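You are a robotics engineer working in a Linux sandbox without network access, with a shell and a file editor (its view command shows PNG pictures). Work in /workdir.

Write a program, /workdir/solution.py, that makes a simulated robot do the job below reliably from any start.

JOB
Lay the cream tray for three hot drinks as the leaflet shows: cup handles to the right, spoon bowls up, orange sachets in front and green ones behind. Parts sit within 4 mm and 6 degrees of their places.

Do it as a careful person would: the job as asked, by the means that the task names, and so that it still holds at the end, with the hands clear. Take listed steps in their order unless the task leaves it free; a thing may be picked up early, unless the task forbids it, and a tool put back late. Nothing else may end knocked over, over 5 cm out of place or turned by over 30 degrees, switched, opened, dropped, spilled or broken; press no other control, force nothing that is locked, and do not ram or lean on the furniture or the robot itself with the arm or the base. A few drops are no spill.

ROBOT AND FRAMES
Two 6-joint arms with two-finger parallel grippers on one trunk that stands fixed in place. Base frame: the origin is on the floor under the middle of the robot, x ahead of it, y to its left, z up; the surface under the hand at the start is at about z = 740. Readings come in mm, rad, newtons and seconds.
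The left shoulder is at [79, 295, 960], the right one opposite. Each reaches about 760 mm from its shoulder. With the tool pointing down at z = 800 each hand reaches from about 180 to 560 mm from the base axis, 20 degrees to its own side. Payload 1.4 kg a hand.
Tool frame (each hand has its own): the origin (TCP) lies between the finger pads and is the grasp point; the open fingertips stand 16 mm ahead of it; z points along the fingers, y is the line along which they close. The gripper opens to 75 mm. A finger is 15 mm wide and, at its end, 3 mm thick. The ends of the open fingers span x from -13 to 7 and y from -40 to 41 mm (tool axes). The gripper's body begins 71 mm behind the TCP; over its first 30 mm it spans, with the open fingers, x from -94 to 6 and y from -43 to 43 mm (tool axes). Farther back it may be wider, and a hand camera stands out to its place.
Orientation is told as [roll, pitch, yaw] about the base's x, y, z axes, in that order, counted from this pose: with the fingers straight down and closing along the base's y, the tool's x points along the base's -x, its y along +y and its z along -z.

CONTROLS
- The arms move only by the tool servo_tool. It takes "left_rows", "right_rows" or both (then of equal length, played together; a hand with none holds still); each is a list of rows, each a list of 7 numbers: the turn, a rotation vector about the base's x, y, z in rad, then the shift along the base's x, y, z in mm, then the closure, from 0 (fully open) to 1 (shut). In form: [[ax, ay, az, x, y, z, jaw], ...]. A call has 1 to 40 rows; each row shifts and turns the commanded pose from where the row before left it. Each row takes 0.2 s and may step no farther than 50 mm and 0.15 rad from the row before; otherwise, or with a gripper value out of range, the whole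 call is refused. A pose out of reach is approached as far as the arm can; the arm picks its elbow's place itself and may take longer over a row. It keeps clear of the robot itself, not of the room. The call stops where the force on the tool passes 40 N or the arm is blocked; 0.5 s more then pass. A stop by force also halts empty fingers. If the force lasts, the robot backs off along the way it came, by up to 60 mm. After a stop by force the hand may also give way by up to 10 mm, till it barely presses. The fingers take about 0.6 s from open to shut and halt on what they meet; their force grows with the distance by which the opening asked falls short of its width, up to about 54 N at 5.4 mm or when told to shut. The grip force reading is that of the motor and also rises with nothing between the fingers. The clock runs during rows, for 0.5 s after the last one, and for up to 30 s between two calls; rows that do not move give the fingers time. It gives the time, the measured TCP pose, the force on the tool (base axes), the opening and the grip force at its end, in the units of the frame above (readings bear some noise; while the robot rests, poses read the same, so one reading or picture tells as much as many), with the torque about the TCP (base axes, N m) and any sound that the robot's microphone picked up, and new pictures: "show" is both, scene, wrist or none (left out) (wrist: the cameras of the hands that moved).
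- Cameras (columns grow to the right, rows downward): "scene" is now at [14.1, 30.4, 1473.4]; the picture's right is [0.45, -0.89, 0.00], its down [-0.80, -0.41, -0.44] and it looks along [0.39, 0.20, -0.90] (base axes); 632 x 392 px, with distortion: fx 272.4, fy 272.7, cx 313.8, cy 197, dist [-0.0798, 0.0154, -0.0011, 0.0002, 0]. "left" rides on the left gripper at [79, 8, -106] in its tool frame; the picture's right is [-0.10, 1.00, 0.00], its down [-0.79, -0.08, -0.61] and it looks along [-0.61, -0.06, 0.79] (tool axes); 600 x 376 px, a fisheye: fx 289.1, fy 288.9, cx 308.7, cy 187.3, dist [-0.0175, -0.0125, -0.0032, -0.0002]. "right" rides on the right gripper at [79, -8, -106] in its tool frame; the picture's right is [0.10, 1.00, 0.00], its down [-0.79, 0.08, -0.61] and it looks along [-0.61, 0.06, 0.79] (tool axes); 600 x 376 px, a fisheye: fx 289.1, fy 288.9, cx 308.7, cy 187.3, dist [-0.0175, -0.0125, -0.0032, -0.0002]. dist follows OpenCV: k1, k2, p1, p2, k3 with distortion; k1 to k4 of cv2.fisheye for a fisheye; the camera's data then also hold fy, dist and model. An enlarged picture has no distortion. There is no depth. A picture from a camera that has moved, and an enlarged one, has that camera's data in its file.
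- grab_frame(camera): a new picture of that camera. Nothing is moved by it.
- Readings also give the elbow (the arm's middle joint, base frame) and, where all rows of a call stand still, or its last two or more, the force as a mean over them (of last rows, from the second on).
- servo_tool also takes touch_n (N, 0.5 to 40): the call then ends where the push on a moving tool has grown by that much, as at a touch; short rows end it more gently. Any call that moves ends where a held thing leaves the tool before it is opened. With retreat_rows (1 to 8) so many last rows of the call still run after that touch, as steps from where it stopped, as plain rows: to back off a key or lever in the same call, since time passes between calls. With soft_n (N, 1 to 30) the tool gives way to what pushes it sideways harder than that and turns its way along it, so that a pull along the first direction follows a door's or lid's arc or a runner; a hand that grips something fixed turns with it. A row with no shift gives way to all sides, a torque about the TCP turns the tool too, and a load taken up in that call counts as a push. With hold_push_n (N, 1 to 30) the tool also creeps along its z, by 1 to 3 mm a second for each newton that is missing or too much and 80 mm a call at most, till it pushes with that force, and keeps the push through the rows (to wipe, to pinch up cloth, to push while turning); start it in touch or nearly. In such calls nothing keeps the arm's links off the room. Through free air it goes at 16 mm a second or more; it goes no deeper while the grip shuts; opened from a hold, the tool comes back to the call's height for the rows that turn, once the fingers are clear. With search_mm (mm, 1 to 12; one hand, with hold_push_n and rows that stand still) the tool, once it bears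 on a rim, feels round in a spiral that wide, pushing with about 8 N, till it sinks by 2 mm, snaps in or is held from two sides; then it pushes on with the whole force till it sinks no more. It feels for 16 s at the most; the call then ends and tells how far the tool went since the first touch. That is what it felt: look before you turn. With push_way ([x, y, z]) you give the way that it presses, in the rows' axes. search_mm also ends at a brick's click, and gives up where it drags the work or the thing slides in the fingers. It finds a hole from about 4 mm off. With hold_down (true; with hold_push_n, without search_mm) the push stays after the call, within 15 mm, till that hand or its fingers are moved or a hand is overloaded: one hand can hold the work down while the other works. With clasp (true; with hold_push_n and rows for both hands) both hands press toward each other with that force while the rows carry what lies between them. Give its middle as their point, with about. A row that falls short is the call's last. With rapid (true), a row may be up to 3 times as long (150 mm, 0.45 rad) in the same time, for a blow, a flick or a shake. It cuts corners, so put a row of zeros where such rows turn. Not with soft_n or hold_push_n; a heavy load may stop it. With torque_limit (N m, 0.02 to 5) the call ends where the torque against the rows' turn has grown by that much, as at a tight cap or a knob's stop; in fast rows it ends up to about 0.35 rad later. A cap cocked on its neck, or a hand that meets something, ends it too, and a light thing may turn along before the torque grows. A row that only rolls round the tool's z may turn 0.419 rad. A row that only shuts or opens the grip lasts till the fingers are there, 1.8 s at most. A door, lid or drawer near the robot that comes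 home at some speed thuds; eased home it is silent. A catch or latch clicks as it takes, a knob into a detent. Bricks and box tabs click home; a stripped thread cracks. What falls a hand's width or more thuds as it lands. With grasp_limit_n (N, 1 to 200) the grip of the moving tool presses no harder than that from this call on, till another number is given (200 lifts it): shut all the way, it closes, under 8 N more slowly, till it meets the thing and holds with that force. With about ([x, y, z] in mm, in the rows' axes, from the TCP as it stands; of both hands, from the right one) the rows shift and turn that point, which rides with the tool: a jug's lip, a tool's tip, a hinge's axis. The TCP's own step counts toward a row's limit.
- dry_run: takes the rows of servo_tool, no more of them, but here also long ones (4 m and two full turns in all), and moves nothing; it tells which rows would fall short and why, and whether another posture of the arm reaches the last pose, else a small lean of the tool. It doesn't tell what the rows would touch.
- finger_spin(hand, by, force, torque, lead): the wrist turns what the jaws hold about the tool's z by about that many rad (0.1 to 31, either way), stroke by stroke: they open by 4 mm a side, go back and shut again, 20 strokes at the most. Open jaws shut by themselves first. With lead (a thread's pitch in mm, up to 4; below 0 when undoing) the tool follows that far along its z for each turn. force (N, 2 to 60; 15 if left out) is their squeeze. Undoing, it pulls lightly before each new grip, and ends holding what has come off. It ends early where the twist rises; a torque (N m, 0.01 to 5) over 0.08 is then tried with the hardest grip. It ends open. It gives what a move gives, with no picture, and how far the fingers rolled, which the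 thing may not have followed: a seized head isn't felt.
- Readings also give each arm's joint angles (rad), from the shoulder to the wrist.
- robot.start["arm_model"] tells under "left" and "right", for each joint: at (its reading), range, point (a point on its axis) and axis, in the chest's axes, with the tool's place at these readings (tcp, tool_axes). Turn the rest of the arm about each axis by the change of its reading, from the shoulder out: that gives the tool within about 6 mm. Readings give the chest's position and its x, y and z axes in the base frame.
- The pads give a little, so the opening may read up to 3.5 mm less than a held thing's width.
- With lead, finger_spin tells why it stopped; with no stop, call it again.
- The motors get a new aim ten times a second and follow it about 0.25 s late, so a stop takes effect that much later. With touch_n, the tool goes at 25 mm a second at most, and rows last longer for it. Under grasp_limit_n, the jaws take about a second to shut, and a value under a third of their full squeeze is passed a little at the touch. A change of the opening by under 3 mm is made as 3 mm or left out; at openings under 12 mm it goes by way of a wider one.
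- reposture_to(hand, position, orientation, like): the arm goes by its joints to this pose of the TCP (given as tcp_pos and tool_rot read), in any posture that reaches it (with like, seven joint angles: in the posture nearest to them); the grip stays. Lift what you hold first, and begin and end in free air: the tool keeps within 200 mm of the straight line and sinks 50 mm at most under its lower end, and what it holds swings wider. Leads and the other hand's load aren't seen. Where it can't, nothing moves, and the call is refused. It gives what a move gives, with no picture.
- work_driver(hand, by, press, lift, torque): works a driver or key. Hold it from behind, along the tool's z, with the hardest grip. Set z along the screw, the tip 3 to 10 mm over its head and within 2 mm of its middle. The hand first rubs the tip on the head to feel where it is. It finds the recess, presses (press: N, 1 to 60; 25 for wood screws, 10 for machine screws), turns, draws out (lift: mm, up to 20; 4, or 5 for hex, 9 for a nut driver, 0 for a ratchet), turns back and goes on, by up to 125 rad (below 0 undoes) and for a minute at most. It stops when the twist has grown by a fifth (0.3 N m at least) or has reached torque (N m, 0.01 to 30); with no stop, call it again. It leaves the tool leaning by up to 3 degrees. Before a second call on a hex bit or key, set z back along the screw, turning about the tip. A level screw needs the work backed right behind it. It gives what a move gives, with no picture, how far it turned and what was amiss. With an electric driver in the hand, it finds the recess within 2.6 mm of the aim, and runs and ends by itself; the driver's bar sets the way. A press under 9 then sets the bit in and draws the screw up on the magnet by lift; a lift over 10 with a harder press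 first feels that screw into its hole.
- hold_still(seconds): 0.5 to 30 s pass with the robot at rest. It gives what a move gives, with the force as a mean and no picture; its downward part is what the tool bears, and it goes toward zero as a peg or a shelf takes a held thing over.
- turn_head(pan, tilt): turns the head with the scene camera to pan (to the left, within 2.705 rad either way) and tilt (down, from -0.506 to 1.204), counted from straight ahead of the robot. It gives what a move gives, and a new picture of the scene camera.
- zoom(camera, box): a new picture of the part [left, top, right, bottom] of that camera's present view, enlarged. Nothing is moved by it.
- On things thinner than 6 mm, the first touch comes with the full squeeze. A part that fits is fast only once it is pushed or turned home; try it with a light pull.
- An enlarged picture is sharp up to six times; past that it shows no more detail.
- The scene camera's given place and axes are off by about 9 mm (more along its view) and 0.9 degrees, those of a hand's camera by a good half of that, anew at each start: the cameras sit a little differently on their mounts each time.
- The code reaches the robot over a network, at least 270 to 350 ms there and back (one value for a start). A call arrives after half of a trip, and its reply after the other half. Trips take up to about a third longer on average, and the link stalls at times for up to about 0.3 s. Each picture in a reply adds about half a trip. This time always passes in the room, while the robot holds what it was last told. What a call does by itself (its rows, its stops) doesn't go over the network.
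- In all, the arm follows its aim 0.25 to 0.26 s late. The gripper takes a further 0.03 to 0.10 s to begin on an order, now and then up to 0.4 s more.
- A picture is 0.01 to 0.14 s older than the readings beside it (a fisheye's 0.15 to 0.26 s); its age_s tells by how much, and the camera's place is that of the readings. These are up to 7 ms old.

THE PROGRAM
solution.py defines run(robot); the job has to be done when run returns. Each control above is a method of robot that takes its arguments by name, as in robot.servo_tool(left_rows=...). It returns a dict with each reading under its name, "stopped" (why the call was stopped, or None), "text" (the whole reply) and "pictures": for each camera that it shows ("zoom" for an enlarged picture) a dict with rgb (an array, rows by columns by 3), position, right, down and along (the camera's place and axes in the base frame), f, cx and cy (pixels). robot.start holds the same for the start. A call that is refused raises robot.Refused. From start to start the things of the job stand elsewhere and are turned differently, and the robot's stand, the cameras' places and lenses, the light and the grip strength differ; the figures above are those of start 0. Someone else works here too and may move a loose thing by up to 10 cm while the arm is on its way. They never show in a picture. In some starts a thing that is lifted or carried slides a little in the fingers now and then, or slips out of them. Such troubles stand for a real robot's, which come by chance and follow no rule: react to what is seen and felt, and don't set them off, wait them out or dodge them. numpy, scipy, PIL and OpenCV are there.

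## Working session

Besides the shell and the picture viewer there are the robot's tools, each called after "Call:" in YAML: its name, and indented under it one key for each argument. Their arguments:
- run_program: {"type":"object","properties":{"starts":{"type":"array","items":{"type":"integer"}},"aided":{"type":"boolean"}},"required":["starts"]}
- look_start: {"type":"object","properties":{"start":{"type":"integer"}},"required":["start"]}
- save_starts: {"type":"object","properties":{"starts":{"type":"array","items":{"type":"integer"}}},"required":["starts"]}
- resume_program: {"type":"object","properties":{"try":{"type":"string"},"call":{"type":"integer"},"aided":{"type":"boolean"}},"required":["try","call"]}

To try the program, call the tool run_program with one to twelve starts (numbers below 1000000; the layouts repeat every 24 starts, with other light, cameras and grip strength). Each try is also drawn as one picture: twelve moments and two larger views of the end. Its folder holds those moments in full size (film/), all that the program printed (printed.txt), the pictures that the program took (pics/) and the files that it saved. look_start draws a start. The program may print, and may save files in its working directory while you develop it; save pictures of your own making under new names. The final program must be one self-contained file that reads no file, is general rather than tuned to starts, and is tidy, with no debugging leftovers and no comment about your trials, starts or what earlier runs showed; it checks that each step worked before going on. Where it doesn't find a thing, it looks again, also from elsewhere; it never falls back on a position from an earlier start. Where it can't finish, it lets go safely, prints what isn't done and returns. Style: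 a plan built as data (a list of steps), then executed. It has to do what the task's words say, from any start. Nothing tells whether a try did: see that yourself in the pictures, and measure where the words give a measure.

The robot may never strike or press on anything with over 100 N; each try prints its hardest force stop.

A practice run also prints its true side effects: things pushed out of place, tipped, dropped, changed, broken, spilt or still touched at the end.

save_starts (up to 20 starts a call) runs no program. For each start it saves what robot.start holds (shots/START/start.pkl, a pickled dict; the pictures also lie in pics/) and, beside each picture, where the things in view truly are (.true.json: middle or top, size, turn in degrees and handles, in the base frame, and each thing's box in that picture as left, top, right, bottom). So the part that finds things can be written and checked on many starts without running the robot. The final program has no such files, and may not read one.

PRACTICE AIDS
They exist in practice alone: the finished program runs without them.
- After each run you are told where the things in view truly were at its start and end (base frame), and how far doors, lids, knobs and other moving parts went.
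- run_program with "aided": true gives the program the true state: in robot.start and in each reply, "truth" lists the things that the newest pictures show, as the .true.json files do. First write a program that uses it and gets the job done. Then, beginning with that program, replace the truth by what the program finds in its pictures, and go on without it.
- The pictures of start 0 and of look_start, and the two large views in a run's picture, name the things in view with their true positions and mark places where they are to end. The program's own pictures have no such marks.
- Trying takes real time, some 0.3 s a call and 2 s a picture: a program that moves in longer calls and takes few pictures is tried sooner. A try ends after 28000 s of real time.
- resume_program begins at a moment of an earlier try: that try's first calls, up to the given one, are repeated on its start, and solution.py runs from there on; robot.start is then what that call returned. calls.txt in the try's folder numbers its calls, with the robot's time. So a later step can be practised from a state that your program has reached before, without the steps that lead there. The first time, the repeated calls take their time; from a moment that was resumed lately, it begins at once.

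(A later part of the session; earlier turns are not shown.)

```bash
cd /workdir; diff -U2 src_bak_1010 src | grep -v "^-" | cut -c2- | head -330
```

```text
iff -U2 src_bak_1010/b_arm.py src/b_arm.py
++ src/b_arm.py	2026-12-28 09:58:24.425880159 +0000
@ -18,5 +18,6 @@
               3: [(-5, 0, 1505, 38), (-42, 0, 1543, 42)],
               4: [(20, 0, 1543, 38)]}
FINGER_PROFILE = ((14, -6, 3), (9, -10, 4), (3, -15, 5.2), (-4, -21, 6.2),
                  (-12, -29, 7.6), (-21, -37, 11), (-31, -46, 15),
                  (-42, -62, 20), (-56, -92, 23.5))     # at each z: the x of its back, and its thickness

iff -U2 src_bak_1010/c_view.py src/c_view.py
++ src/c_view.py	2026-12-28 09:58:24.458575887 +0000
@ -70,5 +70,6 @@
            length = np.linalg.norm(g, axis=-1, keepdims=True)
            strongest = length.argmax(2)[:, :, None]
            self.gradients[kind, blur] = np.take_along_axis(g / (0.05 + length), strongest,
                                                            2)[:, :, 0].astype(np.float32)
        return self.gradients[kind, blur]

iff -U2 src_bak_1010/d_shapes.py src/d_shapes.py
++ src/d_shapes.py	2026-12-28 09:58:24.657914855 +0000
@ -92,5 +92,6 @@
        at, along, radial = circle(radius, z, count)
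        first, second = (n[0] * radial + n[1] * Z for n in (below, above))
        parts.append(Edges.of(at, along, unit(first + second),
                              kind)[facing(eye, at, first) * facing(eye, at, second) < 0])
    for (r0, z0), (r1, z1) in zip(profile, profile[1:]):
        cosine = (r0 + (r1 - r0) / (z1 - z0) * (eye[2] - z0)) / max(norm(eye[:2]), 1e-6)
@ -133,5 +134,6 @@
        at, along, radial = circle(radius, bottom, count)
        away = facing(eye, at, way * radial) < 0
        parts.append(Edges.of(at + np.outer(away, Z) * (top - bottom), along,
                              way * radial, kind, np.where(away, 1, .5)))
    return Edges.join(parts)

@ -192,5 +194,6 @@
def low_grasps(heights, tilts, reach):
    """Grasps from above on a thing that lies with its -x side up; the fingertips pass its axis by `reach`."""
    return [shift(z=height) @ turn(Y, -90) @ turn(Z, way) @ tip_at((0, 0, 6 * abs(np.sin(tilt * DEG)) - reach),
                                                                   pinch(0, tilt * s))
            for height, tilt, (way, s) in product(heights, tilts, ((0, 1), (180, -1)))]

@ -314,5 +317,6 @@
        parts = [slot_edges(*self.RACK, (7.55, 32.5), self.RACK_TOP, BRIGHT)]
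        for x, y, inner, outer, height in self.RINGS:
            parts.append(band_outline(inner, outer, self.FLOOR, self.FLOOR + height,
                                      eye - [x, y, 0], DARK).moved(shift(x, y)))
        for a, b, out, _ in rectangle(self.RACK, self.RACK_HALF, self.RACK_TOP):
            front = facing(eye, a, out) > 0
@ -390,5 +394,6 @@
    def body(self, eye, colour):
        face, openness = np.sign(eye[0]) * 3.0, abs(unit(eye - 49 * Z)[0])
        parts = [segment((0, -28, 82.5), (0, 28, 82.5), Z, colour, 1, 14),
                 segment((0, -28, 0), (0, 28, 0), -Z, ANY, 0.5, 10)]
        z = np.arange(2.0, 82.0, 4.0)
        for s in (1, -1):
@ -416,5 +421,6 @@
    period, flat, slim, adjustable, slant, twists = 360.0, True, True, True, 0.2, (0, 15, -15, 30, -30)
    settling = (1.5, 1.5, 0.3, 2, 2, 4)
    LEANS = [turn(axis, 3.5) for axis in (0 * X, X, -X, Y, -Y)] + [shift(-lean / 4) @ turn(Y, lean)
                                                                   for lean in (6, -6, 10, -10)]
    wobbles = [lean @ turn(Z, twist) for twist, lean in product((0, 11, -11), LEANS)][1:]

@ -459,6 +465,8 @@

    def body(self, eye, colour):
        outer, inner = turned_outline([(36, 68), (36, 72)], eye, DARK), band_outline(32.8, 36, 68, 72,
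                                                                                     eye, ANY, 48)[48:]
        return Edges.join([near_side(ring(35.2, 1, 1, colour), eye),
                           turned_outline([(35.3, 1), (35.3, 10)], eye, colour, 0),
                           turned_outline([(35.0, 10), (35.0, 66)], eye, colour, 0), outer[outer.at[:, 2] > 71],
                           from_above(inner, eye)])
@ -517,5 +525,6 @@
    WELL, HEIGHT = 4.7, 20.4
    solids = [drum(54.6, 12, HEIGHT), drum(45, 0, 12)]
    grasps = all_round([shift(54.6, 0, 19.4) @ turn(Y, 55) @ turn(Z, way)
                        @ tip_at((-2.5 + 0.17 * lean, 0, -14 + 0.08 * lean), pinch(0, lean))
                        for way in (90, -90) for lean in (0, 12, 24)])
    width, slack, squeeze, depth, rise = 3.0, 9.5, 30.0, 14.0, 5.0
@ -528,8 +537,10 @@
    HEIGHT = 52.7
    PROFILE = [(19.5, 0), (25, 8), (29.6, 15), (32.5, 25), (34.6, 38), (36.08, HEIGHT)]
    HANDLE = np.array([(36, 0, 44), (42, 0, 45.2), (48, 0, 45), (52.5, 0, 42.7),
                       (55, 0, 39), (55.3, 0, 34.5), (54, 0, 30),
                       (47, 0, 25.5), (40, 0, 22.3), (34, 0, 19.8)], float)
    solids = [drum(36.1, 20, HEIGHT), drum(32, 0, 20), block(46, 0, 13, 3.5, 18, 49)]
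    grasps = [grasp for grasp in all_round(rim_grasps(32.6, 36.1, HEIGHT, 17, 5, range(-10, 51, 10)))
              if grasp[0, 3] < 18]
    falls = [on_its_side(32, 26, 15, 80)]
    width, slack, squeeze, depth = 5.5, 14.5, 30.0, 18.0
@ -559,5 +570,6 @@
            def edge(a, b, out, count):
                return segment(*([x, s * (self.width / 2 + y), z] for x, y, z in (a, b)), out, DARK, 1, count)
            parts += [edge((6, 2.96, 13), (6, 7.5, -12.4), s * Y, 14),
                      edge((6, 7.5, -12.4), (6, 23.4, -50.6), s * Y, 20),
                      edge((6, 23.4, -53), (6, 23.4, -63), s * Y, 5), edge((6, .8, 14.3), (6, 2, 14.3), Z, 3)]
            if self.width > 35:
iff -U2 src_bak_1010/e_world.py src/e_world.py
++ src/e_world.py	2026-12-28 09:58:24.897986291 +0000
@ -138,5 +138,6 @@
        for arm in self.arms:
            own = arm is view.arm
            hidden |= shaded(points, eye,
                             arm.spheres(view.pose @ inverse(arm.mount) if own else None) + [0, 0, 0, 2 - own])
        return hidden

@ -218,5 +219,6 @@
            changed = cv2.dilate(np.float32(change > 5 * np.median(change)), np.ones((3, 3)))
            maps.append((new, np.maximum(changed, (1 - self.open_ground(new, thing)) / 3)))
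        return lambda points: np.min([np.where(view.shows(view.pixels(points)),
                                               view.sample(view.pixels(points), image), 1)
                                      for view, image in maps], axis=0)

@ -242,5 +244,6 @@
                merit = edge_merit(view, uv, normal, edges.kind, blur) * novelty(edges.at[:, None] + shifts)
                merit = edges.weight @ (merit * shown) / np.maximum(edges.weight @ shown, 0.65 * edges.weight.sum())
                peaks = np.flatnonzero((maximum_filter(merit.reshape(len(axis), -1),
                                                       5).ravel() == merit) & (merit > 0.05))
                coloured = edges.kind == thing.colour
                if thing.colour != ANY and coloured.any() and len(peaks):
@ -298,5 +301,6 @@
        """The few likeliest poses of the thing, each with the view that shows it."""
        thing.pose, chosen = NOWHERE, []
        found = sorted((s for view in views for s in self.sightings(view, thing, area, rests, novelty)),
                       key=lambda s: -s[0])
        for merit, view, T in found:
            core = apply(T, thing.shape.middle)
@ -314,5 +318,6 @@
        best, tiers = (least, NOWHERE, thing.covariance), [(rests, anywhere) for rests in thing.shape.rests]
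        tiers += [(rests, self.novelty(thing)) for rests in thing.shape.falls if thing.backdrop]
        for view, T, novelty in ((*c, novelty) for rests, novelty in tiers
                                 for c in self.candidates(thing, views, area, rests, novelty)):
            thing.pose = T
            view = view if view.arm else self.close_up(thing)
@ -326,5 +331,6 @@
        thing.pose = best[1]
        if not thing.lost:
            thing.seen(best[1], best[2], SEEN_FROM_AFAR
                       if thing.shape.tips else np.multiply(SEEN_FROM_AFAR, [1, 1, 1, .1, .1, .3]))
        return not thing.lost

@ -383,5 +389,6 @@
        views, load = [self.zoom(thing.middle, 125), *hand_views], self.load(thing)
        for each in load:
            fit, T = self.best_fit(views, each, WIDE if hand_views else WIDE[1:], FOUND
                                   if each.fallen else each.shape.settling)
            if each.fallen and min(fit.support(each) / 0.55, fit.support(each) * fit.seen(each) / 33 / len(views)) < 1:
                each.refuted += (each.pose,)
@ -403,6 +410,8 @@
            sight = unit(thing.middle - views[0].pose[:3, 3])
            tips = [turn(Z, 180)] if shape.slim else [turn(Y, 20), turn(Y, -20), turn(Z, 25), turn(Z, -25)] * shape.flat
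            area, rivals = thing.middle[:2] + [[-48], [48]], [pose(far * sight) @ believed
                                                              for far in (0, -9, 9, 18, -18, 28)]
            rivals += [T for view, rests in product(views[1:], shape.falls)
                       for _, T in self.candidates(thing, [view], area, rests)]
            thing.local = believed
            starts = [T @ pose(shape.middle) @ tip @ pose(-shape.middle) for T in rivals for tip in (np.eye(4), *tips)]
@ -488,5 +497,6 @@
            assume(start)
            start[:3] -= 0.42 * mount[:3, :2] @ best_shift(view, edges, 36)[0]
            fits.append(fit_edges([(view, fingers)], lambda *_: edges, assume,
                                  arm.covariance[MOUNT, MOUNT], WIDE, start))
            if fits[-1].support(fingers) > 0.85:
                break
@ -520,5 +530,6 @@
                self.guess_shifts([view, *extra], things, farther, start)
            fit = self.fit([view, *extra], loose, VERY_WIDE if boldly else WIDE, camera=doubt, start=start)
            supports = {thing: fit.support(thing) for thing in (*things, tray)
                        if fit.seen(thing) >= (200 if thing is tray else 10)}
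            known = list(supports.values()) or [0]
            attempts.append((np.mean(known) - 0.05 * boldly, fit, supports, view.pose, [thing.pose for thing in loose]))
@ -538,5 +549,6 @@
                arm.grip = arm.mount @ inverse(view.pose) @ T
                if extra or norm(fit.x[part] / thing.shape.play) > 3:
                    arm.first_grip = nudged(np.eye(4),
                                            fit.x[part] * (SLIDING if thing.shape.flat else 1)) @ arm.first_grip
            elif thing in supports or fit.support(thing) > BORNE_OUT:
                thing.seen(T, fit.covariance[part, part])
@ -548,10 +560,12 @@
        arm, moves = views[0].arm, {}
        for i, thing in sorted(enumerate([self.tray, *things]), key=lambda entry: entry[1].level):
            view, edges = max(((view, self.outline(view, thing)) for view in views[:None if i else 1]),
                              key=lambda v: len(v[1]))
            if len(edges) < (10 if i else 80):
                continue
            edges = edges.moved(thing.pose)
            middle, centre = view.pixels(edges.at).mean(0), edges.at.mean(0)
            seen, expected = view.rays([middle + best_shift(view, edges, 22 if i else 40)[0],
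                                        middle]) @ view.pose[:3, :3].T
            seen = rotvec_matrix(start[3:6] * DEG * (view is views[0])) @ seen
            move = norm(centre - view.pose[:3, 3]) * (seen - expected) - moves.get(thing.support, 0)
@ -562,7 +576,9 @@
                thing.covariance = spread(thing.shape.play * (1 + 3 * SLIDING if thing.shape.flat else np.full(6, 3)))
            elif thing.shape.flat and thing.support:
                start[6 * i + 3:6 * i + 6] = np.clip(np.cross(Z, move) / max(centre[2] - thing.pose[2, 3],
                                                                             40) / DEG, -8, 8)
                thing.covariance = thing.covariance + 4 * spread(thing.shape.settling)
            else:
                start[6 * i:6 * i + 3] = moves[thing] = move + farther * seen * (not thing.support)
                thing.covariance = thing.covariance + spread((6, 6, 4, 3, 3, 4)
                                                             if thing.shape.tips else (6, 6, 0, 0, 0, 2))
iff -U2 src_bak_1010/f_plan.py src/f_plan.py
++ src/f_plan.py	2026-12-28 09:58:25.028378843 +0000
@ -19,5 +19,6 @@

    def poses(self):
        return self.support.pose @ self.pose @ np.array([turn(Z, yaw)
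                                                         for yaw in np.arange(0, 360, self.period or 15.0)])

    def nearest(self, T):
@ -137,5 +138,6 @@
    room = Room([], moved_spheres(grasp, padded_hand(giver, shape.clasp(grasp).gap)), -np.inf)
    clasp = shape.clasp(shape.grasps)
    hands = moved_spheres(np.array([shape.grasps, shape.grasps @ pose(30 * clasp.way_in)]),
                          padded_hand(taker, clasp.gap))
    return crowding(0.7 * room.clearance(hands).min(0) - 4) + shape.awkwardness(shape.grasps)

@ -157,5 +159,6 @@
        """
        tools, foot, depth = (poses[:, None] @ grasps).reshape(-1, 4, 4), poses[0, :3, 3], shape.depth
        _, first, index = np.unique(np.round(tools.reshape(-1, 16) + 0.0013, 2),
                                    axis=0, return_index=True, return_inverse=True)
        tools, clasp = tools[first], shape.clasp(grasps[first % len(grasps)])
        costs = np.full((len(shape.styles), len(tools)), np.inf)
@ -201,6 +204,8 @@
        costs = self.costs(arm, shape, np.array([seat, thing.pose]), grasps, 0 if shape.flat else shape.depth, 0, rooms)
        # A pinch mends nothing that lies in the fingers' plane, and one on the edges no twist.
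        miss, closing = difference(seat @ pose(shape.middle),
                                   thing.pose @ pose(shape.middle)), (seat @ grasps)[:, :3, 1]
        left = np.linalg.norm([*np.cross(closing, miss[:3]).T, closing @ miss[3:] / 1.5,
                               grasps[:, 1, 1] * miss[5]], axis=0)
        costs = np.where(shape.pinches(grasps), costs[:, 0] + np.where(left < 3.2, left ** 2, np.inf), costs.max(1) + 2)
        costs = (costs + self.reluctance(arm, thing, grasps))[[not style.lean() for style in shape.styles]]
@ -212,5 +217,6 @@
        arms, shape, grasps = self.world.arms, thing.shape, thing.grasps
        passable, usual = shape.slim or shape.flat and thing.fallen, len(shape.grasps)
        first = np.array([self.taking(arm, thing, grasps).min((0, 1)) + self.reluctance(arm, thing, grasps)
                          for arm in arms])
        last = np.array([self.leaving(arm, thing, place, grasps).min((0, 1)) for arm in arms])
        goals, ends = [place], [last]
@ -235,5 +241,6 @@
                if bound < best.cost:
                    cost, j, _ = self.meeting(giver, grasps[k], taker, thing, onward.min(0))
                    best = min(best, Move(first[i, k] + cost + 4, thing, giver,
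                                          grasps[k], goals[onward[:, j].argmin()], True))
        return best

@ -258,5 +265,6 @@
                    links = [padded_arm(arm, poses[i] @ g) for arm, g in both]
                    hands = [moved_spheres(poses[i] @ g, padded_hand(arm, shape.clasp(g).gap)) for arm, g in both]
                    if min(room.clearance(np.vstack(links + hands) + [0, 0, 0, 10]),
                           Room([], hands[1]).clearance(links[0]),
                           Room([], np.vstack([links[0], hands[0]])).clearance(links[1])) >= ROOMY:
                        hidden = shaded(apply(poses[i], shape.skin), eye, np.vstack(links + hands)).mean()
@ -270,5 +278,6 @@
        skins = [np.pad(apply(inverse(arm.tool) @ thing.pose, thing.shape.skin), ((0, 0), (0, 1))) for thing in load]
        hand = np.vstack([padded_hand(arm, arm.width), *skins]) + [0, 0, 0, margin - ROOMY]
        return lambda tools: np.minimum(room.clearance(moved_spheres(tools, hand)),
                                        room.clearance(padded_arm(arm, tools)))

    def way(self, arm, goal, margin=ROOMY):
@ -327,7 +336,9 @@
                 ((25, 0), (50, 0), (90, 0), (140, 0), (40, 30), (80, 50), (130, 70), (180, 120), (110, -60), (0, 50))]
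        poses += [tool @ shift(z=-back) for back in (40, 90)] + [shift(35) @ tool, shift(60, 0, 60) @ tool]
        poses += [shift(*move) @ tool
                  for move in ((-80, 0, 10), (-140, 0, 10), (-60, 90, 10), (-60, -90, 10)) if arm.held]
        high = [np.r_[q[0] + swerve, shoulder, elbow, wrist, yaw, q[5]] for swerve in (-0.4, 0, 0.4)
                for shoulder, elbow, wrist,
                yaw in ((.25, 1.55, 1.34, 1.57), (.45, 1.25, 1.3, 1.57), (.1, 1.6, .9, q[4]))]
        return [*arm.angles(np.array(poses)), *high]

iff -U2 src_bak_1010/g_skills.py src/g_skills.py
++ src/g_skills.py	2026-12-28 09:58:25.075747980 +0000
@ -3,5 +3,6 @@
# ------------------------------------------------------------------ taking and leaving things

VIEWPOINTS = (((0, 0), 0, 0), ((0, 0), 10, -60), ((0, -40), 0, 60),
              ((0, 60), 25, 30), ((20, -60), 25, -20), ((0, 0), 35, 60))
CLOSE_VIEWPOINTS = ((12, 90, 0), (12, 90, 15), (22, 60, 10), (5, 20, 0), (35, 20, 10))
LOOKOUTS = list(product((300, 520), (-380, -130, 160, 420, 680)))
@ -106,5 +107,6 @@
        def target(distance):
            tool = lifted(thing.pose @ grasp, thing.pose[:3, 3], 0, style)
            return backed_off(arm.clasp.way_in, tool
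                              if rotation is None else pose(tool[:3, 3], rotation), distance, style)
        things = [thing, *([thing.support] if thing.support not in (None, self.world.tray) else [])]
        arm.open_to(arm.clasp.gap)
@ -221,5 +223,6 @@
                arm.creep(target, 3, -2, 6, foot, (0.4, 0.4, 0))
        self.travel(arm, arm.angles(target(place.lift)))
        self.check_round(watch(place.lift, [place.support] * (place.support is not self.world.tray)),
                         [thing, place.support])
        for last in (False, False, True):
            line_up()
iff -U2 src_bak_1010/h_run.py src/h_run.py
++ src/h_run.py	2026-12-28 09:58:25.132816367 +0000
@ -30,12 +30,15 @@
        yield Step("holder", "tray", on_tray(TRAY.HOLDER_RING), 6.2, period=120, aim=aim, patience=5)
        for tube in HOLDER.TUBES:
            yield Step("spoon", "holder", tube @ shift(z=HOLDER.FLOOR),
                       HOLDER.TUBE_TOP - HOLDER.FLOOR, HOLDER.wall, 360)
    return [*(Step(rows[i] + " sachet", "tray", on_tray(slots[i]), 33.4, 92, 360) for i in (5, 3, 1, 4, 2, 0)),
            *cutlery(ROUGH),        # the spoons push the holder about as they go in,
            *cutlery(FINEST),       # so it is set right when all are in
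            *(Step(colour + " jar", "tray", on_tray(ring), 6.1) for colour, ring in TRAY.JAR_RINGS.items()),
            *(Step(colour + " lid", colour + " jar", shift(z=JAR.HEIGHT - LID.SEAT), LID.SEAT)
              for colour in TRAY.JAR_RINGS),
            *(Step(colour + " saucer", "tray", on_tray(TRAY.SAUCER_RINGS[colour]), 2.1) for colour in drinks),
            *(Step(colour + " cup", colour + " saucer", upright(0, 0, SAUCER.WELL, -90), 2.7, 40, 360)
              for colour in drinks[::-1])]


@ -112,5 +115,6 @@
        """Look for a lost thing: in the places near where it was, then round that spot, then everywhere."""
        world, spot = self.world, thing.last[:2, 3]
        places = [place for place in self.nests(thing)
                  if norm(place.poses()[0][:2, 3] - spot) < (20 if thing.shape.slim else 80)]
        quality, T, support = world.search_at(thing, places)
        near = np.clip(spot + [[-150], [150]], *WORK_AREA)
@ -160,5 +164,6 @@
            return np.full(2, np.inf)
        on_tray = [Place(self.world.tray, below.pose @ step.pose, period=step.period)
                   for below in self.plan[:self.plan.index(step)]
                   if below.name == step.support and below.aim is not ROUGH]
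        return np.max([each.error(thing) for each in (place, *on_tray)], axis=0)

@ -211,5 +216,6 @@
            stations = [nest for nest in self.nests(thing) if not nest.holds(thing)]
            if thing.shape is SPOON:
                stations = [replace(place, period=30)] + [nest for nest in stations
                                                          if thing.fallen and nest.support.shape is STAND]
```

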